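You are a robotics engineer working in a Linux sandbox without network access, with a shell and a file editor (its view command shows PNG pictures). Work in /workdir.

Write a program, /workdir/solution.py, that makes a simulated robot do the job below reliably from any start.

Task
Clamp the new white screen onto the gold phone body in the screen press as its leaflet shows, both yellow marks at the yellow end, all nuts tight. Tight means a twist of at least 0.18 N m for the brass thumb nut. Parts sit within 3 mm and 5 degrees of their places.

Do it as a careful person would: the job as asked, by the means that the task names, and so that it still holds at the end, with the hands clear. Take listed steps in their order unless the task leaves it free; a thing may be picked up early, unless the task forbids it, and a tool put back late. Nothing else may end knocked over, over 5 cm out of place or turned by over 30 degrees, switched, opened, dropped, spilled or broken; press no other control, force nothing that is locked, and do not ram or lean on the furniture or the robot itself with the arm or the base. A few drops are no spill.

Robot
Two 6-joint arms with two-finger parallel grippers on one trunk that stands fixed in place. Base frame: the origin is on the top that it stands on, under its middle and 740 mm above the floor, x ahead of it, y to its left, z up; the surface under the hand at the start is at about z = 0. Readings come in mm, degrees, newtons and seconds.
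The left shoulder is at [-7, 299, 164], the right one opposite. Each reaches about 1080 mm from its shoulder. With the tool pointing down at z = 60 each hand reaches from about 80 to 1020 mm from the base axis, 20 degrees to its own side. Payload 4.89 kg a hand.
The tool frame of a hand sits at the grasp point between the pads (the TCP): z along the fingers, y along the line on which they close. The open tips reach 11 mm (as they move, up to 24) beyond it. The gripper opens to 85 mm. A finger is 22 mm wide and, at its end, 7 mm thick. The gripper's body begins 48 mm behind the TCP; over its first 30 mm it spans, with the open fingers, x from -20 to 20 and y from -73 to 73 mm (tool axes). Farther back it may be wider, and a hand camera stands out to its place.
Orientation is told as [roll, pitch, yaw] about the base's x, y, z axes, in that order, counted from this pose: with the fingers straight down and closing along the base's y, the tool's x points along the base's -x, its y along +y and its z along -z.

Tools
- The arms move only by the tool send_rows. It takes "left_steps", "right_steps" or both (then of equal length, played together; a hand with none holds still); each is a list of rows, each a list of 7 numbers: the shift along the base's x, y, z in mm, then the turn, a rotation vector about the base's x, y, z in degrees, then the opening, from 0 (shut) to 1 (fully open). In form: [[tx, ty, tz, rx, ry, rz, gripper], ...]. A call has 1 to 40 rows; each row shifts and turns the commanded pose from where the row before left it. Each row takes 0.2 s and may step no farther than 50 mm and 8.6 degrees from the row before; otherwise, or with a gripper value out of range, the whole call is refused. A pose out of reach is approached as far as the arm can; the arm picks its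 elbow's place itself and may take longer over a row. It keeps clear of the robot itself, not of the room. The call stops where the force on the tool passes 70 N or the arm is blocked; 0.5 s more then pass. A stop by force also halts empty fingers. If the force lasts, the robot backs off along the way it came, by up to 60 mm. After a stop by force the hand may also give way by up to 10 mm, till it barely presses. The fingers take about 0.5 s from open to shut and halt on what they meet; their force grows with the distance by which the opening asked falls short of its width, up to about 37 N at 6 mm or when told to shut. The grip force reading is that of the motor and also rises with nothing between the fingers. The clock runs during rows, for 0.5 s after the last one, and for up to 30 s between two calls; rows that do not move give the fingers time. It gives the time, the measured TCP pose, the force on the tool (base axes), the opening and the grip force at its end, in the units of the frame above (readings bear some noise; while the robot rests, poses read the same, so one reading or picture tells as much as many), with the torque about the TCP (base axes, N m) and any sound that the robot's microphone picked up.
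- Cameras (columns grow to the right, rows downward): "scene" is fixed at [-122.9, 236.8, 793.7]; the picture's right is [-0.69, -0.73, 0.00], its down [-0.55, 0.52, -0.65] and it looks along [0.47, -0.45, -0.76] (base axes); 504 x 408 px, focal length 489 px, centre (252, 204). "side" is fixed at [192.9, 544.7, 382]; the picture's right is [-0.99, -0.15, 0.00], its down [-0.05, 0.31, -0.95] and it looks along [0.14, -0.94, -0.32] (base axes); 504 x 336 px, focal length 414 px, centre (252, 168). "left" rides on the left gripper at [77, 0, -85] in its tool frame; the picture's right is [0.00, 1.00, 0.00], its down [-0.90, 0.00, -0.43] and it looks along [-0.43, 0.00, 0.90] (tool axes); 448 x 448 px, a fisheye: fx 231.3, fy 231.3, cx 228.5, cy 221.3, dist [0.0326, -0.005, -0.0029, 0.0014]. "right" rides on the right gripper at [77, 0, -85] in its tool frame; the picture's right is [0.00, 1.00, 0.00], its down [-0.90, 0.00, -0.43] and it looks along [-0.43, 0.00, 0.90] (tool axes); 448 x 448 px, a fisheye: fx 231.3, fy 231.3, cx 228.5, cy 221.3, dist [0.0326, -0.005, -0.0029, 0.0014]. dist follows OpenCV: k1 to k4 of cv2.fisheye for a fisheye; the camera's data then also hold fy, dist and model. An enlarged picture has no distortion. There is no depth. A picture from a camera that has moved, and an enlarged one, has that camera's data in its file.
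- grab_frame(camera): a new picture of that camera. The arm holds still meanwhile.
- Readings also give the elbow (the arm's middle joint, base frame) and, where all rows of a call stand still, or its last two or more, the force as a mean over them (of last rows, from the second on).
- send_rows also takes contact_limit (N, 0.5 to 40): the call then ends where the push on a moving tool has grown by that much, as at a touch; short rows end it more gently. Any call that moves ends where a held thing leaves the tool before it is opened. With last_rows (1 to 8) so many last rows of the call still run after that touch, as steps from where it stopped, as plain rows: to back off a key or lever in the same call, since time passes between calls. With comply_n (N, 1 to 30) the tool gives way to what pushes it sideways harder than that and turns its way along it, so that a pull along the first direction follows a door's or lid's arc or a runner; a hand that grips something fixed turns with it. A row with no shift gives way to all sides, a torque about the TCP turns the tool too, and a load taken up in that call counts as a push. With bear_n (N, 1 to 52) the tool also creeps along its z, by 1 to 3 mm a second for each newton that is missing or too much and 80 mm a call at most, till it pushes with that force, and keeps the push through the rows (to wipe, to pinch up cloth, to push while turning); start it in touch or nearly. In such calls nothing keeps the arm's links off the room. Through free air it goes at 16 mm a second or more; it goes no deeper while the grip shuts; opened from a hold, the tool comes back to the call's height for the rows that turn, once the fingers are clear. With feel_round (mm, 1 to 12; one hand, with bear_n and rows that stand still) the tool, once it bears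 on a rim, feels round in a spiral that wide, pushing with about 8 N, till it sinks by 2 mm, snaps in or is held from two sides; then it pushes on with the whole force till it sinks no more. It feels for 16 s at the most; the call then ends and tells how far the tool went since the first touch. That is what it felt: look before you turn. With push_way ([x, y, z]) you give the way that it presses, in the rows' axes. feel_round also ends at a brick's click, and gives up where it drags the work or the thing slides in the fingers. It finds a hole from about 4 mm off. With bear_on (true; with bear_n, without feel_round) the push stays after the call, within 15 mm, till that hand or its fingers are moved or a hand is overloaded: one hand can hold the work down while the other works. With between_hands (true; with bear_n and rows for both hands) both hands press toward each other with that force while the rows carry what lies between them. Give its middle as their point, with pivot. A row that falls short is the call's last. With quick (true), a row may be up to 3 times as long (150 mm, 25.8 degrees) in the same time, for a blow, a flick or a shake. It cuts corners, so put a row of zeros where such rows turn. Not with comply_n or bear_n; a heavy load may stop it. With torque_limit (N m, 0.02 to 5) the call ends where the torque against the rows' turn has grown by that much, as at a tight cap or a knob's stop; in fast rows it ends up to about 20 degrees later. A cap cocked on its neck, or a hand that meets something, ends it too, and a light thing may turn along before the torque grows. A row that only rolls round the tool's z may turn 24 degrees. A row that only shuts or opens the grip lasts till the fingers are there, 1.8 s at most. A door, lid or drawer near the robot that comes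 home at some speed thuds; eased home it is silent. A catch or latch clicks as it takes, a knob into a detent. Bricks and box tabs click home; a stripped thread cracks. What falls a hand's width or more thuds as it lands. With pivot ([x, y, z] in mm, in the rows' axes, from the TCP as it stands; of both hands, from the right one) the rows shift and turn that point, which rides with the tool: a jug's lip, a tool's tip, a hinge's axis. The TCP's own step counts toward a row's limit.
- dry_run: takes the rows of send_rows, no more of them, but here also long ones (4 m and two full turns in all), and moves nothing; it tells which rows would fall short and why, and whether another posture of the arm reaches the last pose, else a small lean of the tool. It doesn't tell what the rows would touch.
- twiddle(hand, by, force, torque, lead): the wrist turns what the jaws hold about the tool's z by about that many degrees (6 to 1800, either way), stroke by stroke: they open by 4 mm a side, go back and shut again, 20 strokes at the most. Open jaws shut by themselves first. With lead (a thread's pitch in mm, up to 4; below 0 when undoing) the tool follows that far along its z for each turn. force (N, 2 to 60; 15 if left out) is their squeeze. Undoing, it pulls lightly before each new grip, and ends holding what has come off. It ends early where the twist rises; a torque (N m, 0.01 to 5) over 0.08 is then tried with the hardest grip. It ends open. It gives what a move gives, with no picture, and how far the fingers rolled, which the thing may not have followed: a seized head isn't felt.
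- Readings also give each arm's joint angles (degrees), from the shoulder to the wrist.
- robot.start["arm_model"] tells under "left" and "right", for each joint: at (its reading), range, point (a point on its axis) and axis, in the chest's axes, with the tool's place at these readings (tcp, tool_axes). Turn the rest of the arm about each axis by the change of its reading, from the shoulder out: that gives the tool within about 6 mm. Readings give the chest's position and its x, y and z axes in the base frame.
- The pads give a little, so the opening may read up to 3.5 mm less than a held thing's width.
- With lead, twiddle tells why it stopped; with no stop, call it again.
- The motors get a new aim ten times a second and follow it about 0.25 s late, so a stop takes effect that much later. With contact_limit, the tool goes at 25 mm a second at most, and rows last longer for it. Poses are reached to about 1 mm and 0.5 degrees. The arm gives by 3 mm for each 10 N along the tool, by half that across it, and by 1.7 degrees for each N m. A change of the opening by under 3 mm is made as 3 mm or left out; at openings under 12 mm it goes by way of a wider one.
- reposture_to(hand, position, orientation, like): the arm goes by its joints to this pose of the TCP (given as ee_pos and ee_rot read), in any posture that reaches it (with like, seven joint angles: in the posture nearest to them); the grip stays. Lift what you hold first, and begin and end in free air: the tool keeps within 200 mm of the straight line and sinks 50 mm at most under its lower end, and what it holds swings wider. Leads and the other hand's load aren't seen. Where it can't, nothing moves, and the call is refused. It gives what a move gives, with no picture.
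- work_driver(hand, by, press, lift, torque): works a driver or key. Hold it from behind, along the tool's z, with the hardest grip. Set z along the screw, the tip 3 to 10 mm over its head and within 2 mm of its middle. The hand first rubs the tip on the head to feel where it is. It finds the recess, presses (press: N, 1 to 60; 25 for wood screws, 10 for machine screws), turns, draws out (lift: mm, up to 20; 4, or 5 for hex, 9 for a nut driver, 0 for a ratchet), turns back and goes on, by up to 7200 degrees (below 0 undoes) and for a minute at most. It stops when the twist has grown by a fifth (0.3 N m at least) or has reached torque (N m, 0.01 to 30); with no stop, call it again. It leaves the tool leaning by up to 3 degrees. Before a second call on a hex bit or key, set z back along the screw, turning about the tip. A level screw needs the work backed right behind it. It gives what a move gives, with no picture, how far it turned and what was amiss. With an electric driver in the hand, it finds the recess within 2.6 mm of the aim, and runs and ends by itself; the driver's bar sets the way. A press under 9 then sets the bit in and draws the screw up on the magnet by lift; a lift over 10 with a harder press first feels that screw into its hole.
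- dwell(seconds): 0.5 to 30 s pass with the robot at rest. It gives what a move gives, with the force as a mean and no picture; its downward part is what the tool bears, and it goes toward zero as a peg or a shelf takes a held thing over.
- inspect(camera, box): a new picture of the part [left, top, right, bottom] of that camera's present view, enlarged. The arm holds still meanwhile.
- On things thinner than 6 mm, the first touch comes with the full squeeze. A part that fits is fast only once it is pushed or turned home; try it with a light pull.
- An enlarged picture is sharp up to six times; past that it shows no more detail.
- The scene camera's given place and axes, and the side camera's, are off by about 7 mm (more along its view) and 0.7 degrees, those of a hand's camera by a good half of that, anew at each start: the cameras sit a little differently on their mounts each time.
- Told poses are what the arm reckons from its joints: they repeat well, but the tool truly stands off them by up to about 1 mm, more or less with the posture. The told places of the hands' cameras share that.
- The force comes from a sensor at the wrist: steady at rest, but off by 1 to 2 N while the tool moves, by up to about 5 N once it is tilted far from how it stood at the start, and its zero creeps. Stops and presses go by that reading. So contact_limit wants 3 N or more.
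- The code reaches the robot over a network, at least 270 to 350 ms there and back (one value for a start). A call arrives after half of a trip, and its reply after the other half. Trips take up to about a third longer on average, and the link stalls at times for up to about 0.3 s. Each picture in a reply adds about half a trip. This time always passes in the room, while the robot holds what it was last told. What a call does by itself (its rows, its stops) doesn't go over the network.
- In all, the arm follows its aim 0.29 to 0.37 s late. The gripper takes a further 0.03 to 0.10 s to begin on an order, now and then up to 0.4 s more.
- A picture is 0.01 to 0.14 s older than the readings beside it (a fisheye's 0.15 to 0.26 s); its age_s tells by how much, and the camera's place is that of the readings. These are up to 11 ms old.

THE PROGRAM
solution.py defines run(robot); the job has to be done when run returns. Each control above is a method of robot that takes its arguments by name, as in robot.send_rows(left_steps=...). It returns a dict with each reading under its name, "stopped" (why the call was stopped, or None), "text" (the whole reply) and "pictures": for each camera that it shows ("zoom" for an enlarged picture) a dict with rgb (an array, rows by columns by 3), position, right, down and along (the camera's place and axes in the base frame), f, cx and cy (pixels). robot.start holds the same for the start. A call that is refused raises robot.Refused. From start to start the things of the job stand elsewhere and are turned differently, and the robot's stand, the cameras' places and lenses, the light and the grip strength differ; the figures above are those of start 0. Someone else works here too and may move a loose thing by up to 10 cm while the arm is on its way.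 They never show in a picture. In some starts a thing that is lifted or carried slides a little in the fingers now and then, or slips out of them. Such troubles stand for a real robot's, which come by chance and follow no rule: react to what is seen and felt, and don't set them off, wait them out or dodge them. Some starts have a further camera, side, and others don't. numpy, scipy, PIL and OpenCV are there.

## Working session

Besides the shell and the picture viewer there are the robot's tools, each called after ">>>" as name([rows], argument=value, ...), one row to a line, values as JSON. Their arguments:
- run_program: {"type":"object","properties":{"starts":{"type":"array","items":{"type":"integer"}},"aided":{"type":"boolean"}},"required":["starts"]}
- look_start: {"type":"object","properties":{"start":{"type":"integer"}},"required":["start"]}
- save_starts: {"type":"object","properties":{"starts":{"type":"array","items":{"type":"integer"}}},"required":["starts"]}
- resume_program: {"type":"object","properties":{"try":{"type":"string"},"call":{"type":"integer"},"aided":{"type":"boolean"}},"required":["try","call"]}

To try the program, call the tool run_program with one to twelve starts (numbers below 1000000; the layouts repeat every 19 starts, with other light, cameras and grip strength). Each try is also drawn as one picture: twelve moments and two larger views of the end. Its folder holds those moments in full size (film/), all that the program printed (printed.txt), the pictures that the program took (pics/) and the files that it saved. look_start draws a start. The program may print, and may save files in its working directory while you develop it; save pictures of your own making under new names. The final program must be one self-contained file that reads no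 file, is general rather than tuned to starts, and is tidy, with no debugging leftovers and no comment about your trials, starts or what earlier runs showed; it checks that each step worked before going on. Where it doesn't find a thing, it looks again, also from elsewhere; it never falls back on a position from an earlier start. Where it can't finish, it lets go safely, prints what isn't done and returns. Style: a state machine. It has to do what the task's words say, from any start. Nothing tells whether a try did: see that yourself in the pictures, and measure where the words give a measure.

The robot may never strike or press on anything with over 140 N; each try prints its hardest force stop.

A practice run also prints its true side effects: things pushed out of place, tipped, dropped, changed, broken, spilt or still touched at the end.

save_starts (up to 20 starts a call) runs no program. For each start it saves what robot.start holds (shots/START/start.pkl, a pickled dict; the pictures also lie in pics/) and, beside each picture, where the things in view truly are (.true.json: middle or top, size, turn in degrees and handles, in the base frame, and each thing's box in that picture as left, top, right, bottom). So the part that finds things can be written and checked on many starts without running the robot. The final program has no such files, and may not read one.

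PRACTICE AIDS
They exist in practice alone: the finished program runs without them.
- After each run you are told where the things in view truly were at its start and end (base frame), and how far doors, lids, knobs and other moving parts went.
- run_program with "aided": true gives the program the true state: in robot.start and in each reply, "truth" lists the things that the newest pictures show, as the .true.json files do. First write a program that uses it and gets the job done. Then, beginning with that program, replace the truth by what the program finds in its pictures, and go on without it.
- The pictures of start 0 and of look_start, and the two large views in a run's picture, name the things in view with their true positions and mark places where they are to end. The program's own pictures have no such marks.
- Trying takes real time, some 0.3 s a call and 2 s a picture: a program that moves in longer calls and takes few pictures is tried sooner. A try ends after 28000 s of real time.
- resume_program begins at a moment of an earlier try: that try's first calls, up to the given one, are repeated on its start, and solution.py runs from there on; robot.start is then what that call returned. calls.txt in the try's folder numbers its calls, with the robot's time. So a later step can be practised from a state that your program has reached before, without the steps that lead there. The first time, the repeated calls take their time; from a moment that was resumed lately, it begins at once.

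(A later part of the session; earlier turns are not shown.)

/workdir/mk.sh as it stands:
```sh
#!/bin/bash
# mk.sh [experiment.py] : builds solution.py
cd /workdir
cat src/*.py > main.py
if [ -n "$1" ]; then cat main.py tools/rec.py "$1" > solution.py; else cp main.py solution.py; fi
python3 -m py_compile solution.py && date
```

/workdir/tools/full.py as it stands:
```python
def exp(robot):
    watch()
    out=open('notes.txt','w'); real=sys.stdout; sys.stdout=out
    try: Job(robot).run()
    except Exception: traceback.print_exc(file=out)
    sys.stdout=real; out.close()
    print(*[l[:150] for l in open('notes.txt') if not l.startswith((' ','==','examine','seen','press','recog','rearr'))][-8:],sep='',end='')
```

```bash
cd /workdir && cat src/40_view.py src/50_see.py src/60_plan.py
```

```text
# ---------------------------------------------------------------- pictures

def project(lens, points):
    """Pixels of points that are given in the camera's frame."""
    if lens.get("model") != "fisheye":
        plane = points[..., :2] / np.maximum(points[..., 2:], 1e-3)
    else:
        radius = np.maximum(np.hypot(points[..., 0], points[..., 1]), 1e-9)
        angle = np.minimum(np.arctan2(radius, points[..., 2]), 1.5)
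        bent = angle * np.polyval([*lens["dist"][::-1], 1.0], angle ** 2)
        plane = points[..., :2] * (bent / radius)[..., None]
    return plane * [lens["f"], lens.get("fy", lens["f"])] + [lens["cx"] - 0.5, lens["cy"] - 0.5]


def tones(rgb):
    """Brightness, warmth (red over blue) and redness (red over green), all logarithmic."""
    logs = np.log(np.asarray(rgb, np.float32) + 14.0)
    return np.stack([logs.mean(-1), logs[..., 0] - logs[..., 2], logs[..., 0] - logs[..., 1]], -1)


class View:
    """A picture of a hand camera, with the pose of the hand that took it."""

    def __init__(self, picture, arm):
        self.lens = picture
        self.arm = arm
        self.rgb = np.asarray(picture["rgb"], np.float32)
        self.hand = frame(arm.pose)
        self.opening = arm.width

    def camera(self):
        return self.hand @ self.arm.mount()

    def pixels(self, points):
        return project(self.lens, moved(inverse(self.camera()), points))

    def holds(self, pixels, margin=1.0):
        size = np.array(self.rgb.shape[1::-1])
        inside = np.all((pixels >= margin) & (pixels <= size - 1 - margin), -1)
        if self.lens.get("model") == "fisheye":
            inside &= np.linalg.norm(pixels - [self.lens["cx"], self.lens["cy"]], axis=-1) < 1.08 * self.lens["f"]
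        return inside

    def sample(self, pixels, image=None):
        pixels = pixels.astype(np.float32)
        image = self.rgb if image is None else image
        return cv2.remap(image, pixels[..., 0], pixels[..., 1], cv2.INTER_LINEAR, borderMode=cv2.BORDER_REPLICATE)

    def from_above(self, place, half, grain):
        """The picture as it falls on the xy plane of a frame: colours, where they are valid, and the points."""
        xs, ys = (np.arange(-int(h / grain), int(h / grain) + 1) * grain for h in half)
        points = moved(place, np.stack([*np.meshgrid(xs, ys), np.zeros((len(ys), len(xs)))], -1))
        pixels = self.pixels(points)
        spread = 0.4 * grain * self.lens["f"] / np.linalg.norm(place[:3, 3] - self.camera()[:3, 3])
        return self.sample(pixels, cv2.GaussianBlur(self.rgb, (0, 0), max(spread, 0.3))), self.holds(pixels), points


# ---------------------------------------------------------------- finding and measuring

GLOSS_WEIGHT = 0.1
LIKELY, CERTAIN, EXPECTED, MEASURED, FIXED = 0.7, 0.8, 1.0, 2.0, 3.0
GOOD_FIT = 0.6
YELLOWNESS = np.float32([[0.15, 0.0, 0.0], [0.0, 1.0, 0.0], [0.0, -1.0, 0.0]])


def template(kind, yaw, grain, ground):
    """The tones of a thing seen from above on a ground of that colour, and the weight of each pixel."""
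    border = 5.0
    count = int((kind.radius + border) / grain) + 1
    axis = np.arange(-count, count + 1) * grain
    points = np.stack(np.meshgrid(axis, axis), -1) @ flat(0.0, 0.0, yaw=yaw)[:2, :2]
    rgb = np.full(points.shape[:2] + (3,), ground, np.float32)
    for shape, colour in kind.paint:
        rgb += np.clip(0.5 - shape.distance(points) / grain, 0.0, 1.0)[..., None] * (colour - rgb)
    outside = kind.shape.distance(points)
    weight = np.where(outside < 0.0, 1.0, 1.0 if kind.small else 0.4) * (outside < border)
    if kind.glossy:
        weight[kind.glossy.distance(points) < 0.0] = GLOSS_WEIGHT
    return tones(cv2.GaussianBlur(rgb, (0, 0), 0.7)), (weight / weight.sum()).astype(np.float32)


def search(view, kind, around, span, grain, yaws=None, least=0.45):
    """Places within a span round a frame where the picture looks like the thing: (score, frame), best first."""
    if yaws is None:
        yaws = np.arange(0.0, kind.symmetry, 10.0 if kind.small else 6.0) if kind.symmetry else [0.0]
    half = span + kind.radius + 5.0
    rgb, valid, points = view.from_above(around @ flat(0.0, 0.0, kind.face), (half, half), grain)
    if not valid.any():
        return []
    ground, emphasis = MAT_RGB, np.diag(np.float32([0.6 if kind.small else 1.0, 1.0, 1.4]))
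    if kind.small and around[2, 3] > PLATE_TOP - 8.0:
        ground, emphasis = PLATE_RGB, YELLOWNESS
    image, valid = tones(rgb) @ emphasis, valid.astype(np.float32)
    layers = np.dstack([image, (image ** 2).sum(-1)])
    best, best_yaw = np.full(valid.shape, -1.0), np.zeros(valid.shape)
    for yaw in yaws:
        pattern, weight = template(kind, yaw, grain, ground)
        pattern = pattern @ emphasis
        pattern -= (pattern * weight[..., None]).sum((0, 1))
        shared = sum(cv2.filter2D(image[..., c], -1, pattern[..., c] * weight) for c in range(3))
        means = cv2.filter2D(layers, -1, weight)
        spread = means[..., 3] - (means[..., :3] ** 2).sum(-1) + ((pattern ** 2).sum(-1) * weight).sum()
        score = 2.0 * shared / spread * (cv2.filter2D(valid, -1, weight) > 0.85)
        best_yaw[score > best] = yaw
        best = np.maximum(best, score)
    best[np.abs(moved(inverse(around), points)[..., :2]).max(-1) > span] = -1.0
    found = []
    while best.max() > least and len(found) < 30:
        at = np.unravel_index(best.argmax(), best.shape)
        place = around @ flat(*moved(inverse(around), points[at])[:2], yaw=best_yaw[at])
        found.append((float(best[at]), place))
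        best[np.linalg.norm(points - points[at], axis=-1) < 1.6 * kind.shape.half.min()] = -1.0
    return found


def hidden_by_fingers(view, points):
    """Tells for each point whether a finger stands between it and the camera."""
    to_hand = inverse(view.hand)
    eye = moved(to_hand, view.camera()[:3, 3])
    rays = moved(to_hand, points) - eye
    rays[np.abs(rays) < 1e-9] = 1e-9
    inner, hidden = view.opening / 2.0, np.zeros(len(points), bool)
    low, high = np.array([-12.5, inner - 1.5, -tip_depth(view.opening) - 1.0]), np.array([12.5, inner + 16.0, 60.0])
    for mirror in ([1.0, 1.0, 1.0], [1.0, -1.0, 1.0]):
        shares = np.sort([(low * mirror - eye) / rays, (high * mirror - eye) / rays], axis=0)
        hidden |= shares[0].max(-1) < np.minimum(shares[1].min(-1), 1.0)
    return hidden


def trace(view, kind, place, reach):
    """Looks up to `reach` mm across each edge of the thing for that edge in the picture.

    Gives the model's points, the pixels found for them, the edges' normals in
    the picture scaled to mm, and how many points should have been in sight.
    """
    eye = moved(inverse(place), view.camera()[:3, 3])
    parts, expected = [], 0
    for edge in kind.edges:
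        points = edge.points.copy()
        points[((eye - points) * edge.normals).sum(1) > 0.0, 2] = edge.foot
        world = moved(place, points)
        pixels = view.pixels(world)
        along = view.pixels(moved(place, points + 0.1 * np.cross(edge.normals, [0.0, 0.0, 1.0]))) - pixels
        along /= np.linalg.norm(along, axis=1, keepdims=True)
        outward = view.pixels(moved(place, points + 0.1 * edge.normals)) - pixels
        across = along[:, ::-1] * [1.0, -1.0]
        scale = (outward * across).sum(1) / 0.1
        across, scale = across * np.sign(scale)[:, None], np.abs(scale)
        seen = view.holds(pixels, 4.0) & ~hidden_by_fingers(view, world)
        if not seen.any():
            continue
        expected += seen.sum()
        width = max(2.0, reach * np.median(scale[seen]))
        steps = np.arange(-int(2.0 * width) - 6, int(2.0 * width) + 7) * 0.5
        lines = pixels[:, None] + steps[None, :, None] * across[:, None]
        profile = sum(view.sample(lines + k * along[:, None]) for k in (-2, -1, 0, 1, 2)) / 5.0
        fall = -2.0 * np.gradient(cv2.GaussianBlur(profile, (7, 1), 1.2), axis=1)
        fall = fall @ edge.tone if edge.tone else 0.7 * np.linalg.norm(fall, axis=-1)
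        peak = 6 + (fall * np.exp(-0.5 * (steps / width) ** 2))[:, 6:-6].argmax(1)
        each = np.arange(len(points))
        for _ in range(3):
            peak = peak - 1 + np.stack([fall[each, peak + k] for k in (-1, 0, 1)], 1).argmax(1)
        before, top, after = (fall[each, peak + k] for k in (-1, 0, 1))
        shift = steps[peak] + 0.25 * (before - after) / np.minimum(before - 2.0 * top + after, -1e-6)
        good = seen & (top > max(2.5, 0.25 * np.median(top[seen]))) & (top >= before) & (top >= after)
        parts.append((points[good], (pixels + shift[:, None] * across)[good], (across / scale[:, None])[good]))
    if not parts:
        return np.zeros((0, 3)), np.zeros((0, 2)), np.zeros((0, 2)), 0
    return (*(np.concatenate(column) for column in zip(*parts)), expected)


def measure(views, kind, place, freedom, reaches=(2.5, 1.2, 0.6, 0.4), mount_of=None):
    """Fits the thing's edges to the pictures. Gives its frame and the share of its edges that agree.

    `freedom` tells how far each of the six numbers of its pose may be off. With `mount_of`,
    the way in which that arm's camera sits on its mount is fitted too.
    """
    slack = np.r_[freedom, [8.0] * 3 + [1.0] * 3 if mount_of else []]
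    free = slack > 0.0
    values = np.r_[np.zeros(6), mount_of.mount_error if mount_of else []]
    lift = flat(0.0, 0.0, kind.face)

    def apply(guess):
        values[free] = guess
        if mount_of:
            mount_of.mount_error = values[6:].copy()
        return place @ lift @ frame(values[:6]) @ inverse(lift)

    def misses(guess, traces):
        where = apply(guess)
        return np.concatenate([((view.pixels(moved(where, points)) - pixels) * normals).sum(1)
                               for view, (points, pixels, normals, _) in zip(views, traces)])

    for reach in reaches:
        traces = [trace(view, kind, apply(values[free]), reach) for view in views]
        if sum(len(found[0]) for found in traces) < 16:
            return place, 0.0
        soft = reach / 4.0
        fit = least_squares(lambda guess: np.r_[misses(guess, traces), 0.3 * soft * guess / slack[free]],
                            values[free], loss="cauchy", f_scale=soft, max_nfev=25)
        apply(fit.x)
    agree = (np.abs(misses(fit.x, traces)) < 0.9 * reaches[-1]).sum()
    return apply(fit.x), float(agree / sum(found[3] for found in traces))


def crossing(rays):
    """The point that is nearest to all rays, each given by two of its points."""
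    matrix, vector = np.zeros((3, 3)), np.zeros(3)
    for start, through in rays:
        way = (through - start) / np.linalg.norm(through - start)
        across = np.eye(3) - np.outer(way, way)
        matrix, vector = matrix + across, vector + across @ start
    return np.linalg.solve(matrix, vector)


def freedom_of(kind, tilt):
    """How far the pose of a thing that has just been found may be off."""
    return [5.0, 5.0, 5.0, tilt, tilt, 5.0 if kind.symmetry else 0.0]


def right_way_round(views, kind, place):
    """The frame of the body or the screen, turned end for end if its yellow mark shows at the other end."""
    if kind not in (BODY, SCREEN):
        return place
    patch = np.array([[(MARK.middle[0] + x, y, kind.face) for x in (-2.5, 2.5) for y in range(-10, 11, 4)]])
    turned, lead = place @ flat(0.0, 0.0, yaw=180.0), 0.0
    for view in views:
        ends = [view.pixels(moved(end, patch)) for end in (place, turned)]
        if all(view.holds(end).all() for end in ends):
            here, there = (np.median(view.sample(end) @ YELLOW) for end in ends)
            lead += there - here
    return turned if lead > 20.0 else place


def spot_in(view, kind, guess):
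    """The best match for a thing near a guess in a picture from high above, as (likeness, frame), or None."""
    if kind.small:
        found = search(view, kind, guess, 32.0, 0.7)
    else:
        found = search(view, kind, guess, 32.0, 1.5, np.r_[-12.0:13.0:3.0, 168.0:193.0:3.0])
    return found[0] if found else None


def recognise(views, kind, guess):
    """How well two pictures from high above show a thing of this kind near the guess (0: not), and its frame."""
    rays, scores = [], []
    for view in views:
        match = spot_in(view, kind, guess)
        if match is None:
            return 0.0, None
        scores.append(match[0])
        guess = match[1]
        rays.append((view.camera()[:3, 3], moved(guess, [0.0, 0.0, kind.face])))
    place = flat(*crossing(rays) - [0.0, 0.0, kind.face], yaw_of(guess))
    note("recognise", kind.name, bool(kind.tipped), np.array(scores), pose_of(place))
    if not -20.0 < place[2, 3] < 75.0:
        return 0.0, None
    if not kind.edges:
        return min(scores) * (min(scores) > LIKELY), place
    place, _ = measure(views, kind, place, freedom_of(kind, 0.0 if kind.small else 5.0), (4.0, 2.5, 1.2, 0.8))
    place = right_way_round(views, kind, place)
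    sideways = np.multiply(freedom_of(kind, 0.0), [1.0, 1.0, 0.0, 0.0, 0.0, 1.0])
    support = max(measure([view], kind, place, sideways, (1.2, 0.8))[1] for view in views)
    note("  measured", pose_of(place), _, support)
    return EXPECTED * (support > GOOD_FIT and min(scores) > 0.55), place


def fit_near(view, kind, guess, reach):
    """Measures a thing in a picture from close by. Gives its frame and the share of its edges that agree."""
    yaws = np.arange(-2.0, 2.1) * reach / 3.0 if kind.symmetry else None
    found = search(view, kind, guess, reach, 0.5 if kind.small else 1.0, yaws, 0.2)
    fits = [measure([view], kind, start, freedom_of(kind, 5.0)) for start in [guess] + [at for _, at in found[:1]]]
    fits.append(measure([view], kind, guess, freedom_of(kind, 5.0), (1.2, 0.6, 0.4)))
    place, support = max(fits, key=lambda fit: fit[1])
    note("  look", kind.name, bool(kind.tipped), pose_of(inverse(guess) @ place), support)
    return right_way_round([view], kind, place), support


# ---------------------------------------------------------------- choosing grips

LEANS = (0.0, 8.0, -8.0, 15.0, -15.0, 22.0, -22.0, 30.0, -30.0, 38.0, 45.0, 51.0, 58.0, 65.0)
TIPPING_LEAN = 55.0
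HOVER = 35.0


@dataclass(eq=False)
class Thing:
    """A thing and its frame. The score is its likeness in a survey, or EXPECTED, MEASURED or FIXED."""

    kind: Kind
    place: np.ndarray
    score: float

    def face(self):
        return moved(self.place, [0.0, 0.0, self.kind.face])

    def gap(self, points):
        """How far the nearest of these points is from the thing; height above it counts fourfold."""
        local = moved(inverse(self.place), points)
        return min(np.maximum(shape.distance(local), 4.0 * (local[:, 2] - top)).min()
                   for shape, top in self.kind.blocks)

    def top_at(self, point):
        """How high the thing reaches above the table at that point."""
        local = moved(inverse(self.place), point)
        tops = [self.place[2, 3] + top for shape, top in self.kind.blocks if shape.distance(local) < 2.0]
        return max(tops, default=0.0)


@dataclass(eq=False)
class Way:
    """How a thing is moved: its frames before and after, and the hand's frame in its own."""

    start: np.ndarray
    target: np.ndarray
    grip: np.ndarray
    cost: float


def apart(place, other):
    return float(np.linalg.norm(place[:2, 3] - other[:2, 3]))


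def alike(pose, other):
    return np.linalg.norm(pose[:3] - other[:3]) < 15.0 and all(np.abs(wrap(pose - other))[3:] < (20.0, 20.0, 40.0))


def resting(kind, place, floor):
    """The frame of a thing that lies almost level, made level and set on the surface that it is close to."""
    if tilt_of(place) > 3.0 and not kind.small:
        return place
    x, y, z = moved(place, [0.0, 0.0, kind.face]) - [0.0, 0.0, kind.face]
    surface = min((floor, max(floor, kind.rests_at)), key=lambda height: abs(height - z))
    return flat(x, y, surface if abs(surface - z) < (8.0 if kind.small else 2.0) else z, yaw_of(place))


def span(kind):
    """The opening with which the fingers come down round a thing."""
    return kind.width + 10.0


def grip_on(kind, yaw, lean, shift=0.0):
    """The hand's frame in that of the thing it holds. It leans about the line on which the fingers close."""
    along = np.clip(0.4 * lean, -9.0, 9.0)
    rise = (11.0 - abs(along)) * np.sin(np.radians(abs(lean)))
    leaning = frame([shift, 0.0, kind.tips + rise, 0.0, lean, 0.0])
    return flat(0.0, 0.0, yaw=yaw) @ leaning @ flat(-along, 0.0, tip_depth(kind.width))


def hand_points(opening):
    """Points on the fingers, and on the gripper's body and the camera."""
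    inner, tip = opening / 2.0, -tip_depth(opening)
    fingers = [(x, side * y, tip + rise) for rise in (0.0, 6.0, 12.0, 18.0, 28.0, 38.0, 50.0)
               for y in (inner, inner + np.interp(rise, [0.0, 18.0, 38.0], [7.0, 12.0, 26.0]))
               for x in (-11.0, -4.0, 4.0, 11.0) for side in (-1.0, 1.0)]
    body = [(x, y, z) for x in (-20.0, 20.0) for y in np.linspace(-1.0, 1.0, 11) * max(inner + 31.0, 62.0)
            for z in (48.0, 65.0)]
    body += [(x, y, 82.0) for x in (-102.0, -82.0, -62.0, 38.0, 55.0) for y in (-15.0, 0.0, 15.0)]
    return fingers, body


def awkwardness(arm, hand, opening, things):
    """How much speaks against working in this pose; infinite where it can't be done."""
    fingers, body = (moved(hand, points) for points in hand_points(opening))
    pose = pose_of(hand)
    if body[:, 2].min() < 12.0 or not (arm.may_reach(pose) and arm.may_reach(arm.raised(pose, HOVER))):
        return np.inf
    near = (thing for thing in things if apart(thing.place, hand) < thing.kind.radius + 150.0)
    gaps = [(thing.gap(np.r_[fingers, body]), thing.score) for thing in near]
    if any(gap < (0.5 if score == FIXED else -1.5) and score > CERTAIN for gap, score in gaps):
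        return np.inf
    crowding = sum(np.clip(8.0 - gap, 0.0, 16.0) for gap, _ in gaps)
    failures = sum(alike(pose, failed) for failed in arm.failed_grips)
    return 0.04 * abs(arm.posture(pose)[3]) + 4.0 * crowding + 25.0 * failures


def turns_of(kind, place):
    """The frames in which a thing stands in its place equally well."""
    return [place @ flat(0.0, 0.0, yaw=yaw) for yaw in np.arange(0.0, 360.0, kind.symmetry or 15.0)]


def best_ways(arm, kind, takes, targets, things):
    """Finds a target for each of the better takes, given as (frame of the thing, grip, extra cost)."""
    rated = [(extra + awkwardness(arm, start @ grip, span(kind), things), start, grip) for start, grip, extra in takes]
    for cost, start, grip in sorted(rated, key=lambda entry: entry[0])[:8]:
        if cost < np.inf:
            setting = [awkwardness(arm, target @ grip, span(kind), things) for target in targets]
            if min(setting) < np.inf:
                yield Way(start, targets[int(np.argmin(setting))], grip, cost + min(setting))


def grips_on(kind, lean):
    """The grips with that lean, each with what speaks against it."""
    return [(grip_on(kind, yaw, lean, shift), abs(lean) + 20.0 * (abs(shift) > abs(kind.holds[0])))
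            for yaw in np.arange(0.0, 360.0, kind.grip_turn) for shift in kind.holds]


def ways_to_move(arm, thing, places, most_lean, things):
    """Ways in which the arm can take the thing and set it down in one of the places, best first."""
    kind, ways = thing.kind, []
    targets = [target for place in places for target in turns_of(kind, place)]
    for lean in (lean for lean in LEANS if abs(lean) <= most_lean):
        yield from (way for way in ways if way.cost < abs(lean))
        takes = [(thing.place, *grip) for grip in grips_on(kind, lean)]
        ways = [way for way in ways if way.cost >= abs(lean)] + list(best_ways(arm, kind, takes, targets, things))
        ways.sort(key=lambda way: way.cost)
    yield from ways


def quarter_turn(kind):
    """The frame of a fallen thing in that of what it has become once it is tipped."""
    return frame([0.0, 0.0, kind.tipped.waist, 0.0, -90.0, 0.0]) @ flat(0.0, 0.0, -kind.waist)


def ways_to_tip(arm, thing, places, things):
    """Ways in which the arm can take a fallen thing, give it a quarter turn and set it down, best first."""
    kind = thing.kind
    takes = [(start, grip_on(kind, 0.0, TIPPING_LEAN), 0.0) for start in turns_of(kind, thing.place)]
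    targets = [place @ flat(0.0, 0.0, yaw=yaw) @ quarter_turn(kind) for place in places for yaw in (-90.0, 90.0)]
    return sorted((way for way in best_ways(arm, kind, takes, targets, things) if way.cost < 35.0),
                  key=lambda way: way.cost)


def way_to_drag(arm, thing, things):
    """The shift that frees a thing best for the fingers and pushes nothing else aside, or None."""
    kind, rated = thing.kind, []
    rim = moved(thing.place, [(*point, 0.5) for point in kind.shape.outline()[0]])
    near = [other for other in things if apart(other.place, thing.place) < other.kind.radius + kind.radius + 100.0]
    needed = [min(other.gap(rim) - 0.5, 3.0) for other in near]
    for angle in range(0, 360, 30):
        for length in range(8, 97, 8):
            shift = np.r_[length * direction(angle), 0.0]
            if any(other.gap(rim + shift) < gap for other, gap in zip(near, needed)):
                break
            place = flat(*shift) @ thing.place
            cost = min(extra + awkwardness(arm, place @ grip, span(kind), near) for grip, extra in grips_on(kind, 0.0))
            rated.append((cost + 0.5 * length, shift[:2]))
    cost, shift = min(rated, key=lambda entry: entry[0], default=(np.inf, None))
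    return shift if cost < np.inf else None
```

```bash
cd /workdir && sed -n 1,330p src/70_job.py
```

```text
# ---------------------------------------------------------------- looking and handling

SURVEYS = ((430.0, (-65.0, -15.0, 25.0, 58.0)), (330.0, (-85.0, -45.0, -5.0, 35.0, 68.0)),
           (400.0, (-40.0, 5.0, 42.0, 80.0)))
SEAT_HEIGHT = {BODY: BED_TOP, SCREEN: 20.3, PLATE: 23.2, BUFFER: PLATE_TOP, NUT: 48.4}
FALL_HEIGHT = {BODY: BED_TOP, SCREEN: 20.3, PLATE: 45.0, BUFFER: PLATE_TOP, NUT: PLATE_TOP}
GUIDE_DEPTH = {BODY: 3.0, SCREEN: 1.0, PLATE: 31.0, BUFFER: 24.6, NUT: 8.6}
LEAN_AT_SEAT = {BODY: 45.0, SCREEN: 45.0, PLATE: 45.0, BUFFER: 30.0, NUT: 0.0}
SEATED = {BODY: (2.2, 1.3, 1.8), PLATE: (2.2, 1.3, 1.8), BUFFER: (3.0, 5.0, 8.0), NUT: (2.2, 2.2, 5.0)}


def misfit(kind, place, seat):
    """How far a thing is from its seat: sideways, upward, and tilted or turned."""
    off = inverse(seat) @ place
    turn = abs((yaw_of(off) + kind.symmetry / 2.0) % kind.symmetry - kind.symmetry / 2.0) if kind.symmetry else 0.0
    return apart(off, np.eye(4)), off[2, 3], max(tilt_of(off), turn)


def within(kind, place, seat, limits):
    return place is not None and bool(np.all(np.less(misfit(kind, place, seat), limits)))


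def note(*a):
    print(*[np.round(x, 2).tolist() if isinstance(x, (np.ndarray, float)) else x for x in a])


class Bench:
    """What is known about the table, and the skills of the right arm there."""

    def __init__(self, robot):
        self.robot = robot
        self.arm = Arm(robot, "right")
        self.press = None
        self.loose = list(PARTS)
        self.things = []
        self.held = None
        self.tours = 0
        self.in_doubt = False

    def seat(self, kind, stud=(0.0, 0.0)):
        return self.press @ flat(*stud, SEAT_HEIGHT[kind])

    def fixed(self, kind):
        return [thing for thing in self.things if thing.kind is kind and thing.score == FIXED]

    def suspects(self, kind):
        return sorted((thing for thing in self.things if thing.kind.upright is kind and thing.score < FIXED),
                      key=lambda thing: -thing.score)

    def obstacles(self, but=None):
        return [thing for thing in self.things if thing.score > LIKELY and thing is not but]

    def floor(self, place):
        """The height of the surface on which a thing lies there."""
        return max(thing.top_at(place[:3, 3]) for thing in self.things if thing.score == FIXED)

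    def remember(self, kind, place, score):
        """Notes a thing, in place of all that was only suspected there."""
        thing = Thing(kind, place, score)
        self.things = [other for other in self.things if other.score >= MEASURED
                       or kind.shape.distance(moved(inverse(place), other.place[:3, 3])) > 3.0] + [thing]
        return thing

    def done_with(self, kind):
        self.loose.remove(kind)
        self.things = [thing for thing in self.things if thing.kind.upright is not kind or thing.score == FIXED]

    def candidates(self, view, kind, around):
        """Where a picture seems to show a loose thing of this kind, on the table round a frame or on the press."""
        areas = [(around @ flat(0.0, 0.0, kind.rests_at), 300.0)]
        if self.press is not None:
            areas.append((self.press @ flat(0.0, 0.0, FALL_HEIGHT[kind.upright]), 65.0))
        mounted = [view.pixels(point) for thing in self.fixed(BUFFER) + self.fixed(NUT)
                   for point in (thing.face(), thing.place[:3, 3])]
        for area, size in areas:
            for score, place in search(view, kind, area, size, 1.5 if kind.small else 3.5):
                thing, offset = Thing(kind, place, score), place[:2, 3] - self.arm.base
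                if (np.linalg.norm(offset) < 610.0 and abs(heading(offset)) < 115.0
                        and all(np.linalg.norm(view.pixels(thing.face()) - pixel) > 8.0 for pixel in mounted)):
                    yield thing

    def survey(self, also):
        """Looks over the table from above, each time from other places, and notes where loose things seem to be."""
        arm, seen = self.arm, []
        radius, headings = SURVEYS[self.tours % len(SURVEYS)]
        self.tours += 1
        arm.opening = FULL_OPENING
        for angle in headings[::-1] if arm.posture(arm.pose)[0] > 0.0 else headings:
            arm.travel(np.r_[arm.base + radius * direction(angle), 330.0, 0.0, 15.0, angle], ABOVE_ALL)
            view, around = arm.view(), flat(*arm.base + (radius - 70.0) * direction(angle), 0.0, angle)
            seen += [thing for kind in self.loose + also for thing in self.candidates(view, kind, around)]
        self.things, self.in_doubt = [thing for thing in self.things if thing.score >= EXPECTED], False
        for thing in sorted(seen, key=lambda thing: -thing.score):
            reach = thing.kind.upright.shape.half.min() + 8.0
            if all(apart(other.place, thing.place) > reach for other in self.suspects(thing.kind.upright)):
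                self.things.append(thing)
        note("seen", *[f"{t.kind.name.split()[-1]}{'L' if t.kind.tipped else ''}:{t.score:.2f}@{t.place[0, 3]:.0f},{t.place[1, 3]:.0f}" for t in self.things if FIXED > t.score > 0.66])

    def sight(self, thing, aside):
        """An enlarged picture of a suspected thing, from high above and so far to its side."""
        arm, offset = self.arm, thing.place[:2, 3] - self.arm.base
        radius = np.clip(np.linalg.norm(offset) + 20.0, 260.0, 420.0)
        pitch = 20.0 - heading([400.0, max(0.0, np.linalg.norm(offset) - 400.0)])
        angle = np.clip(heading(offset), -95.0, 85.0) + np.degrees(aside / radius)
        arm.opening = FULL_OPENING
        arm.travel(np.r_[arm.base + radius * direction(angle), ABOVE_ALL, 0.0, pitch, angle], ABOVE_ALL)
        return arm.zoom(moved(thing.place, thing.kind.corners(40.0)))

    def examine(self, suspect):
        """Checks a suspected thing from two places. Gives the thing as it is measured, or None."""
        part = suspect.kind.upright
        kinds, views = [part] + FALLEN.get(part, []) + LEANING.get(part, []), [self.sight(suspect, -45.0)]
        if not any(spot_in(views[0], kind, suspect.place) for kind in kinds):
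            note("examine: nothing", part.name, suspect.score, pose_of(suspect.place))
            return None
        views.append(self.sight(suspect, 45.0))
        likeness, place, kind = max(((*recognise(views, kind, suspect.place), kind) for kind in kinds),
                                    key=lambda entry: entry[0])
        if not likeness or place[2, 3] < self.floor(place) - 10.0:
            return None
        return self.remember(kind, resting(kind, place, self.floor(place)), MEASURED)

    def locate(self, kind):
        """Finds a loose thing of this kind, upright or fallen over."""
        mistaken = []
        for least in (LIKELY, LIKELY, 0.65, 0.6, 0.5):
            if self.in_doubt:
                self.survey(FALLEN.get(kind, []))
            suspects = [thing for thing in self.suspects(kind) if thing.score > least
                        and all(apart(thing.place, place) > 12.0 for place in mistaken)]
            for suspect in suspects[:5]:
                if suspect.score == MEASURED:
                    return suspect
                self.things.remove(suspect)
                thing = self.examine(suspect)
                if thing is not None:
                    return thing
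                mistaken.append(suspect.place)
            self.in_doubt = True
        raise Trouble(f"no {kind.name} is to be seen")

    def look_closely(self, kind, guess, reach=6.0, least=GOOD_FIT):
        """Measures a thing that is near the hand or in it. Gives its frame, or None if it isn't there."""
        place, support = fit_near(self.arm.zoom(moved(guess, kind.corners(reach + 6.0))), kind, guess, reach)
        return place if support > least else None

    def look_again(self, thing):
        """Measures a thing below the hand once more; a nut may turn out to lie upside down."""
        if not thing.kind.edges:
            return thing
        kind, view = thing.kind, self.arm.zoom(moved(thing.place, thing.kind.corners(12.0)))
        place, support = fit_near(view, kind, thing.place, 6.0)
        if kind is NUT:
            flipped, more = fit_near(view, FLIPPED_NUT, thing.place, 6.0)
            if more > support + 0.08:
                kind, place, support = FLIPPED_NUT, flipped, more
        if support < GOOD_FIT:
            raise Trouble(f"the {kind.name} is no longer where it was")
        return Thing(kind, resting(kind, place, self.floor(place)), MEASURED)

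    def on_stud(self, kind, place, seat):
        """A nut is seen better across the line of sight than along it: slides it along that to the stud."""
        if place is None or kind is not NUT:
            return place
        eye, face = (frame(self.arm.pose) @ self.arm.mount())[:3, 3], moved(place, [0.0, 0.0, kind.face])
        way = face - eye
        share = np.clip(way[:2] @ (seat[:2, 3] - face[:2]) / (way[:2] @ way[:2]), -0.04, 0.04)
        return flat(*share * way) @ place

    def look_at_press(self, kind, seat, limits):
        """Measures a thing at its seat; from other sides too if it isn't within limits. Gives its frame, or None."""
        arm, radial, found = self.arm, heading(seat[:2, 3] - self.arm.base), None
        arm.opening = FULL_OPENING
        for turn in (0.0, -70.0, 60.0):
            yaw = radial + turn
            pose = np.r_[seat[:2, 3] + 30.0 * direction(yaw), 100.0, 0.0, 0.0, yaw]
            if arm.may_reach(pose) and not within(kind, found, seat, limits):
                arm.travel(pose, 100.0)
                place = self.look_closely(kind, seat, least=0.74 if kind is SCREEN else GOOD_FIT)
                found = found if place is None else self.on_stud(kind, place, seat)
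        return found

    def calibrate(self, suspect):
        """Measures the press and the camera's seat on the hand together. Tells whether it is the press."""
        arm, views = self.arm, [self.sight(suspect, 0.0)]
        score, guess = spot_in(views[0], PRESS, suspect.place) or (0.0, None)
        if score < LIKELY:
            return False
        radial = heading(guess[:2, 3] - arm.base)
        for turn, shift, lean in ((-120.0, 20.0, 0.0), (-40.0, -40.0, 0.0), (0.0, 60.0, 25.0), (40.0, 0.0, -15.0),
                                  (120.0, 0.0, 0.0), (80.0, 70.0, 20.0)):
            yaw = radial + turn
            pose = np.r_[guess[:2, 3] + shift * direction(yaw), 125.0, 0.0, lean, yaw]
            if arm.may_reach(pose) and arm.can_follow(arm.route(arm.aim, pose, 125.0)):
                arm.travel(pose, 125.0)
                views.append(arm.zoom(moved(guess, PRESS.corners(5.0))))
        press, support = measure(views, PRESS, guess, [10.0, 10.0, 0.0, 0.0, 0.0, 5.0],
                                 (9.0, 6.0, 4.0, 2.5, 1.5, 1.2), arm)
        note("press", score, len(views), pose_of(press), support, arm.mount_error)
        if support < 0.8 or len(views) < 4:
            arm.mount_error = np.zeros(6)
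            return False
        self.press = press
        self.things = [thing for thing in self.things if thing.kind is not PRESS]
        self.remember(PRESS, press, FIXED)
        return True

    def free_spots(self, thing):
        """Bare places on the table between the parts, where the upright hand has room."""
        things, base, chosen = self.obstacles(thing), self.arm.base, []
        angles = np.arange(-10.0, heading(self.press[:2, 3] - base) + 10.0, 4.0)
        spots = [flat(*base + radius * direction(angle), 0.0, angle) for radius in (285, 310, 335) for angle in angles]
        gaps = [min(thing.kind.radius + 35.0, *(other.gap(spot[None, :3, 3]) for other in things)) for spot in spots]
        for index in np.argsort(gaps, kind="stable")[::-1]:
            if gaps[index] > max(gaps) - 12.0 and all(apart(spots[index], spot) > 40.0 for spot in chosen):
                chosen.append(spots[index])
        return chosen[:3]

    def choose(self, ways):
        """The first way that the arm can follow with some room to spare, or None."""
        arm = self.arm
        for way in itertools.islice(ways, 60):
            take, put = pose_of(way.start @ way.grip), pose_of(way.target @ way.grip)
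            take -= 3.0 * arm.outward(take)
            if arm.can_follow(arm.route(arm.aim, take, CARRY_HEIGHT) + arm.route(take, put, CARRY_HEIGHT)):
                return way
        return None

    def reach_down(self, goal):
        """Brings the open fingers down to a pose, slowly at the end; they may touch just short of it."""
        arm = self.arm
        if arm.follow([arm.raised(goal, 6.0)], 4.0, contact_limit=7.0):
            arm.follow([goal], 1.0, contact_limit=5.0)
        if arm.pose[2] - goal[2] > 2.5:
            raise Trouble("the fingers met something on their way down")
        arm.settle(np.r_[goal[:2], max(goal[2], arm.aim[2]), goal[3:]])

    def take(self, thing, way):
        """Picks the thing up after a last look at it, unless that shows it another way round. Tells which."""
        arm, kind = self.arm, thing.kind
        self.things.remove(thing)
        arm.failed_grips.append(pose_of(way.start @ way.grip))
        arm.opening = span(kind)
        arm.approach(arm.raised(arm.failed_grips[-1], HOVER))
        seen = self.look_again(Thing(kind, way.start, MEASURED))
        if seen.kind is not kind or abs(yaw_of(inverse(way.start) @ seen.place)) > 90.0:
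            self.things.append(seen)
            arm.failed_grips.pop()
            return False
        goal = pose_of(seen.place @ way.grip)
        arm.go([arm.raised(goal, HOVER)])
        self.reach_down(goal)
        arm.shut_on(kind.width)
        note("  take", kind.name, arm.pose, goal - arm.pose, "w", arm.width, arm.reply["right_grasp_force"], arm.force)
        if not (arm.grips() and abs(arm.width - kind.width) < 3.5):
            raise Trouble(f"the fingers missed the {kind.name}")
        if kind is SCREEN and seen.place[2, 3] == kind.rests_at and not self.fixed(REST):
            self.things.append(Thing(REST, seen.place @ flat(0.0, 0.0, -kind.rests_at), FIXED))
        self.held = Thing(kind, inverse(frame(arm.pose)) @ seen.place, MEASURED)
        arm.lift(HOVER)
        arm.failed_grips.pop()
        return True

    def bring(self, target):
        """Carries the held thing over the target and sees how it lies in the fingers. Gives the pose that sets it."""
        arm, held = self.arm, self.held
        arm.travel(pose_of(target @ inverse(held.place)) + max(GUIDE_DEPTH[held.kind] + 15.0, 25.0) * UP)
        place = self.look_closely(held.kind, frame(arm.pose) @ held.place, 9.0)
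        if place is None:
            raise Trouble(f"the {held.kind.name} is not in the hand as it should be")
        held.place = inverse(frame(arm.pose)) @ place
        if held.kind is NUT and (np.linalg.norm(held.face()[:2]) > 1.8 or tilt_of(held.place) > 4.0):
            raise Trouble("the nut has slid in the fingers")
        return arm.unwound(pose_of(target @ inverse(held.place)))

    def let_go(self):
        """Opens the fingers a little and takes the hand up."""
        self.held = None
        self.arm.release()
        self.arm.lift(HOVER)

    def set_down(self, target):
        """Sets the held thing on the table."""
        goal = pose_of(target @ inverse(self.held.place))
        self.arm.travel(goal + 18.0 * UP)
        self.arm.lower(21.0, 4.0)
        note("  staged", wrap(self.arm.pose - goal))
        self.let_go()

    def put_back(self):
        """Sets the held thing on a bare place."""
        arm, held = self.arm, self.held
        targets = [turn for spot in self.free_spots(held) for turn in turns_of(held.kind, spot)]
        costs = [awkwardness(arm, target @ inverse(held.place), arm.width, self.obstacles()) for target in targets]
        self.set_down(targets[int(np.argmin(costs))])

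    def stroke(self, point, path, push):
        """Puts the shut fingertips on a point and leads them along a path with a light push."""
        arm = self.arm
        start = np.r_[point[:2], point[2] + tip_depth(0.0) + 6.0, 0.0, 0.0, heading(point[:2] - arm.base)]
        if not arm.may_reach(start):
            raise Trouble("the upright hand does not reach there")
        arm.opening = 0.0
        arm.travel(start + 20.0 * UP, 100.0)
        arm.go([start], step=10.0)
        if not arm.lower(11.0, 3.0, 0.5):
            raise Trouble("the fingertips touched nothing")
        step = max(1.5, np.linalg.norm(path[-1] - arm.aim[:2]) / 32.0)
        rows = arm.still(4) + arm.rows([np.r_[xy, arm.aim[2:]] for xy in path], step, 8.0)[:34] + arm.still(2)
        arm.work(self.robot.send_rows, right_steps=rows, bear_n=push)
        arm.lift(HOVER)

    def drag(self, thing):
        """Draws a thing with the fingertips to where there is room to take it."""
        self.arm.failed_grips = []
        shift = way_to_drag(self.arm, thing, self.obstacles(thing))
        self.things.remove(thing)
        note("drag", shift)
        if shift is None:
            raise Trouble(f"the {thing.kind.name} lies where the fingers have no room")
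        top = moved(thing.place, [0.0, 0.0, max(height for _, height in thing.kind.blocks)])
        self.stroke(top, [top[:2] + 1.1 * shift], 6.0)
        self.remember(thing.kind, flat(*top[:2] + shift, 0.0, yaw_of(thing.place)), EXPECTED)

    def rearrange(self, thing):
        """Gets a thing that can't go to its seat as it lies one step nearer to that: tips, moves or drags it."""
        kind, spots, others = thing.kind, self.free_spots(thing), self.obstacles(thing)
        on_table = thing.place[2, 3] < 2.0
```

```bash
cd /workdir && sed -n 330,580p src/70_job.py
```

```text
        on_table = thing.place[2, 3] < 2.0
        way = self.choose(ways_to_tip(self.arm, thing, spots, others)) if kind.tipped and on_table else None
        becomes = kind.tipped if way else kind
        if kind.tipped:
            spots = [spot @ flat(0.0, 0.0, yaw=yaw) for spot in spots for yaw in (-90.0, 90.0)]
        way = way or self.choose(ways_to_move(self.arm, thing, spots, max(LEANS), others))
        note("rearrange", kind.name, bool(kind.tipped), becomes is not kind, way and way.cost)
        if way is None:
            self.drag(thing)
        elif self.take(thing, way):
            self.set_down(way.target)
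            place = way.target if becomes is kind else way.target @ inverse(quarter_turn(kind))
            self.remember(becomes, place, EXPECTED)

    def fetch(self, kind, seat):
        """Takes a thing of this kind in a grip that suits its seat. Gives the frame in which it is to end."""
        for _ in range(8):
            thing, way = self.locate(kind), None
            failures = sum(apart(frame(grip), thing.place) < 45.0 for grip in self.arm.failed_grips)
            if failures >= 3 and thing.place[2, 3] < 3.0:
                self.drag(thing)
                continue
            if thing.kind is kind:
                way = self.choose(ways_to_move(self.arm, thing, [seat], LEAN_AT_SEAT[kind], self.obstacles(thing)))
            if way is None:
                self.rearrange(thing)
            elif self.take(thing, way):
                return way.target
        raise Trouble(f"the {kind.name} can't be taken as it lies")

    def insert(self, target, home):
        """Lowers the held thing into its guides until it is less than `home` above the target. Gives that height."""
        arm, kind = self.arm, self.held.kind
        depth = GUIDE_DEPTH[kind]
        for _ in range(3):
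            goal = self.bring(target)
            arm.settle(goal + (depth + 1.2) * UP, 0.0 if kind.small else kind.radius)
            arm.lower(depth + 3.2, 5.0, 1.0 if depth > 10.0 else 0.5)
            note("  lowered", arm.pose - goal, arm.force)
            if arm.pose[2] - goal[2] > home:
                arm.work(self.robot.send_rows, right_steps=arm.still(2), bear_n=8.0, feel_round=3.0,
                         push_way=[0.0, 0.0, -1.0])
                note("  felt", arm.pose - goal, arm.force, arm.stopped)
            if not arm.grips():
                raise Trouble(f"the {kind.name} has left the fingers")
            if arm.pose[2] - goal[2] <= home:
                return arm.pose[2] - goal[2]
        raise Trouble(f"the {kind.name} does not go into its place")

    def lay_on(self, target):
        """Lowers the held thing until it or the fingers touch, and lets it go right over the target."""
        arm, goal = self.arm, self.bring(target)
        arm.go([goal + 8.0 * UP], step=10.0)
        arm.lower(5.0, 4.0, 0.5)
        arm.settle(np.r_[goal[:2], arm.pose[2], goal[3:]], self.held.kind.radius)
        note("  screen at", arm.pose - goal, arm.force)
        self.let_go()

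    def rub_in(self, place, seat):
        """Moves the screen round lightly with the fingertips, so that it drops into the body's rim."""
        middle = seat[:2, 3]
        ring = [middle + 1.8 * direction(angle) for angle in range(0, 361, 45)]
        self.stroke(moved(place, [0.0, 0.0, SCREEN.face]), [middle, *ring, middle], 4.0)

    def straddle(self, nut):
        """Brings the open fingers down round a nut on its stud."""
        arm = self.arm
        goal = pose_of(flat(*nut[:3, 3], arm.posture(pose_of(nut))[0]) @ grip_on(NUT, 0.0, 0.0))
        arm.opening = span(NUT)
        arm.travel(goal + 20.0 * UP, goal[2] + 25.0)
        self.reach_down(goal)

    def turn_nut(self, by, torque):
        """Turns the nut between the fingers on; tells whether the twist rose to the torque."""
        arm = self.arm
        arm.work(self.robot.twiddle, hand=arm.name, by=by, lead=THREAD_PITCH, torque=torque)
        arm.opening = arm.width
        note("  twiddle", arm.pose, arm.reply.get("fingers rolled"), arm.force, arm.stopped)
        return "rose to the torque" in (arm.stopped or "")


# ---------------------------------------------------------------- the state machine

PARKING = np.array([400.0, 430.0, 380.0, 0.0, 0.0, 0.0])
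SNUG, TIGHT, TORQUES = 0.07, 0.23, (0.18, 0.3, 0.3)
ON_BODY, ON_STUD = (8.0, 5.0, 5.0), (3.0, 9.0, 8.0)
MOST_TROUBLES = 12
SETBACKS = (Trouble, ValueError)


class Job:
    """Each state is a method that returns the next state. After a trouble the state is begun anew."""

    def __init__(self, robot):
        self.robot = robot
        self.bench = Bench(robot)
        self.arm = self.bench.arm
        self.idle_arm = Arm(robot, "left")
        self.troubles = 0

    def run(self):
        state = self.make_room
        while state is not None:
            try:
                state, self.troubles = state(), 0
            except (*SETBACKS, self.robot.Refused) as trouble:
                step = state.__name__.replace("_", " ")
                print(f"{step}: {trouble}")
                self.troubles += 1
                self.recover()
                if self.troubles >= MOST_TROUBLES:
                    print(f"Not done: {step}, and the steps after it.")
                    state = None
        self.leave()

    def make_room(self):
        self.idle_arm.travel(PARKING, PARKING[2])
        return self.find_press

    def find_press(self):
        bench = self.bench
        bench.survey([PRESS])
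        if not any(bench.calibrate(suspect) for suspect in bench.suspects(PRESS)[:2]):
            raise Trouble("the press is not to be seen")
        return self.lay_body

    def lay_body(self):
        self.mount(BODY, self.bench.seat(BODY))
        self.bench.done_with(BODY)
        return self.lay_screen

    def lay_screen(self):
        bench, body = self.bench, self.bench.fixed(BODY)[0].place
        seat = flat(*body[:2, 3], SEAT_HEIGHT[SCREEN], yaw_of(body))
        place = bench.look_at_press(SCREEN, seat, ON_BODY) if self.troubles else None
        if not within(SCREEN, place, seat, ON_BODY):
            if place is not None:
                bench.remember(SCREEN, place, EXPECTED)
            bench.lay_on(bench.fetch(SCREEN, seat))
            place = bench.look_at_press(SCREEN, seat, ON_BODY)
        for limits in ((2.0, 1.0, 0.9), (2.2, 1.4, 1.5)):
            if not within(SCREEN, place, seat, ON_BODY):
                raise Trouble("the screen is not on the body")
            bench.rub_in(place, seat)
            place = bench.look_at_press(SCREEN, seat, limits)
            if within(SCREEN, place, seat, limits):
                bench.done_with(SCREEN)
                return self.lay_plate
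        raise Trouble("the screen does not lie flat in the body")

    def lay_plate(self):
        self.mount(PLATE, self.bench.seat(PLATE))
        self.bench.done_with(PLATE)
        return self.put_buffer

    def put_buffer(self):
        bench = self.bench
        self.mount(BUFFER, bench.seat(BUFFER, STUDS[len(bench.fixed(BUFFER))]))
        if len(bench.fixed(BUFFER)) < len(STUDS):
            return self.put_buffer
        bench.done_with(BUFFER)
        return self.put_nut

    def put_nut(self):
        bench = self.bench
        seat = bench.seat(NUT, STUDS[len(bench.fixed(NUT))])
        nut = bench.look_at_press(NUT, seat @ flat(0.0, 0.0, 3.0), ON_STUD) if self.troubles else None
        if within(NUT, nut, seat, ON_STUD):
            bench.straddle(flat(*seat[:2, 3], nut[2, 3]))
        elif bench.insert(bench.fetch(NUT, seat), GUIDE_DEPTH[NUT] - 1.5) < 2.0:
            raise Trouble("the nut does not meet the thread")
        bench.held = None
        self.run_down(seat)
        bench.let_go()
        bench.remember(NUT, seat, FIXED)
        return self.put_nut if len(bench.fixed(NUT)) < len(STUDS) else self.tighten

    def tighten(self):
        """Tightens crosswise in rounds, since each nut takes some load off the others."""
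        bench = self.bench
        for torque, stud in itertools.product(TORQUES, STUDS):
            bench.straddle(bench.seat(NUT, stud))
            if not (bench.turn_nut(150.0, torque) or bench.turn_nut(360.0, min(torque, TIGHT))):
                raise Trouble("a nut does not get tight")
            self.arm.lift(25.0)
        return self.review

    def review(self):
        seats = [self.bench.seat(NUT, stud) for stud in STUDS]
        if all(within(NUT, self.bench.look_at_press(NUT, seat, SEATED[NUT]), seat, SEATED[NUT]) for seat in seats):
            print("The screen is clamped.")
        else:
            print("The nuts are tight, but one of them does not seem to sit on its buffer.")
        return None

    def mount(self, kind, seat):
        """Sees to it that a thing of this kind sits in the seat."""
        bench, limits = self.bench, SEATED[kind]
        place = bench.look_at_press(kind, seat, limits) if self.troubles else None
        if not within(kind, place, seat, limits):
            if place is not None:
                bench.remember(kind, place, EXPECTED)
            bench.insert(bench.fetch(kind, seat), 1.8 if kind is BODY else 3.0)
            bench.let_go()
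            place = bench.look_at_press(kind, seat, limits)
            if not within(kind, place, seat, limits):
                raise Trouble(f"the {kind.name} does not sit in its place")
        bench.remember(kind, flat(*place[:2, 3], seat[2, 3], yaw_of(place)), FIXED)

    def run_down(self, seat):
        """Turns the nut between the fingers until it lies on its buffer."""
        arm, bench = self.arm, self.bench
        for turn in (360.0, 1800.0, 1800.0, 1800.0, 1800.0):
            snug = bench.turn_nut(turn, SNUG)
            height = arm.pose[2] - tip_depth(NUT.width) - NUT.tips - seat[2, 3]
            nut = bench.on_stud(NUT, bench.look_closely(NUT, seat @ flat(0.0, 0.0, height)), seat)
            if nut is None:
                raise Trouble("the nut is not on its stud")
            if snug and within(NUT, nut, seat, SEATED[NUT]):
                return
            if apart(frame(arm.pose), seat) > 1.5:
                bench.straddle(flat(*seat[:2, 3], nut[2, 3]))
        raise Trouble("the nut does not run down")

    def recover(self):
        """Sets down what the hand still holds, takes the hand up and doubts where the loose things are."""
        arm, bench = self.arm, self.bench
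        try:
            arm.send(arm.still(4))
            if bench.held is not None and arm.grips():
                bench.put_back()
        except (*SETBACKS, self.robot.Refused) as trouble:
            print(f"recover: {trouble}")
        bench.held, bench.in_doubt = None, True
        arm.release()
        self.rise(CARRY_HEIGHT)

    def rise(self, height):
        self.arm.follow([self.arm.raised(self.arm.aim, max(0.0, height - self.arm.aim[2]))], step=15.0)

    def leave(self):
        self.rise(250.0)


def run(robot):
    Job(robot).run()
```

```bash
cd /workdir && sed -i 's/< (8.0 if kind.small else 2.0) else z/< (10.0 if kind.small else 2.0) else z/' src/60_plan.py && ./mk.sh tools/full.py && rm -rf /tmp/src_034 && cp -r src /tmp/src_034
```

```text
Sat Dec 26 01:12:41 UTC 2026
```

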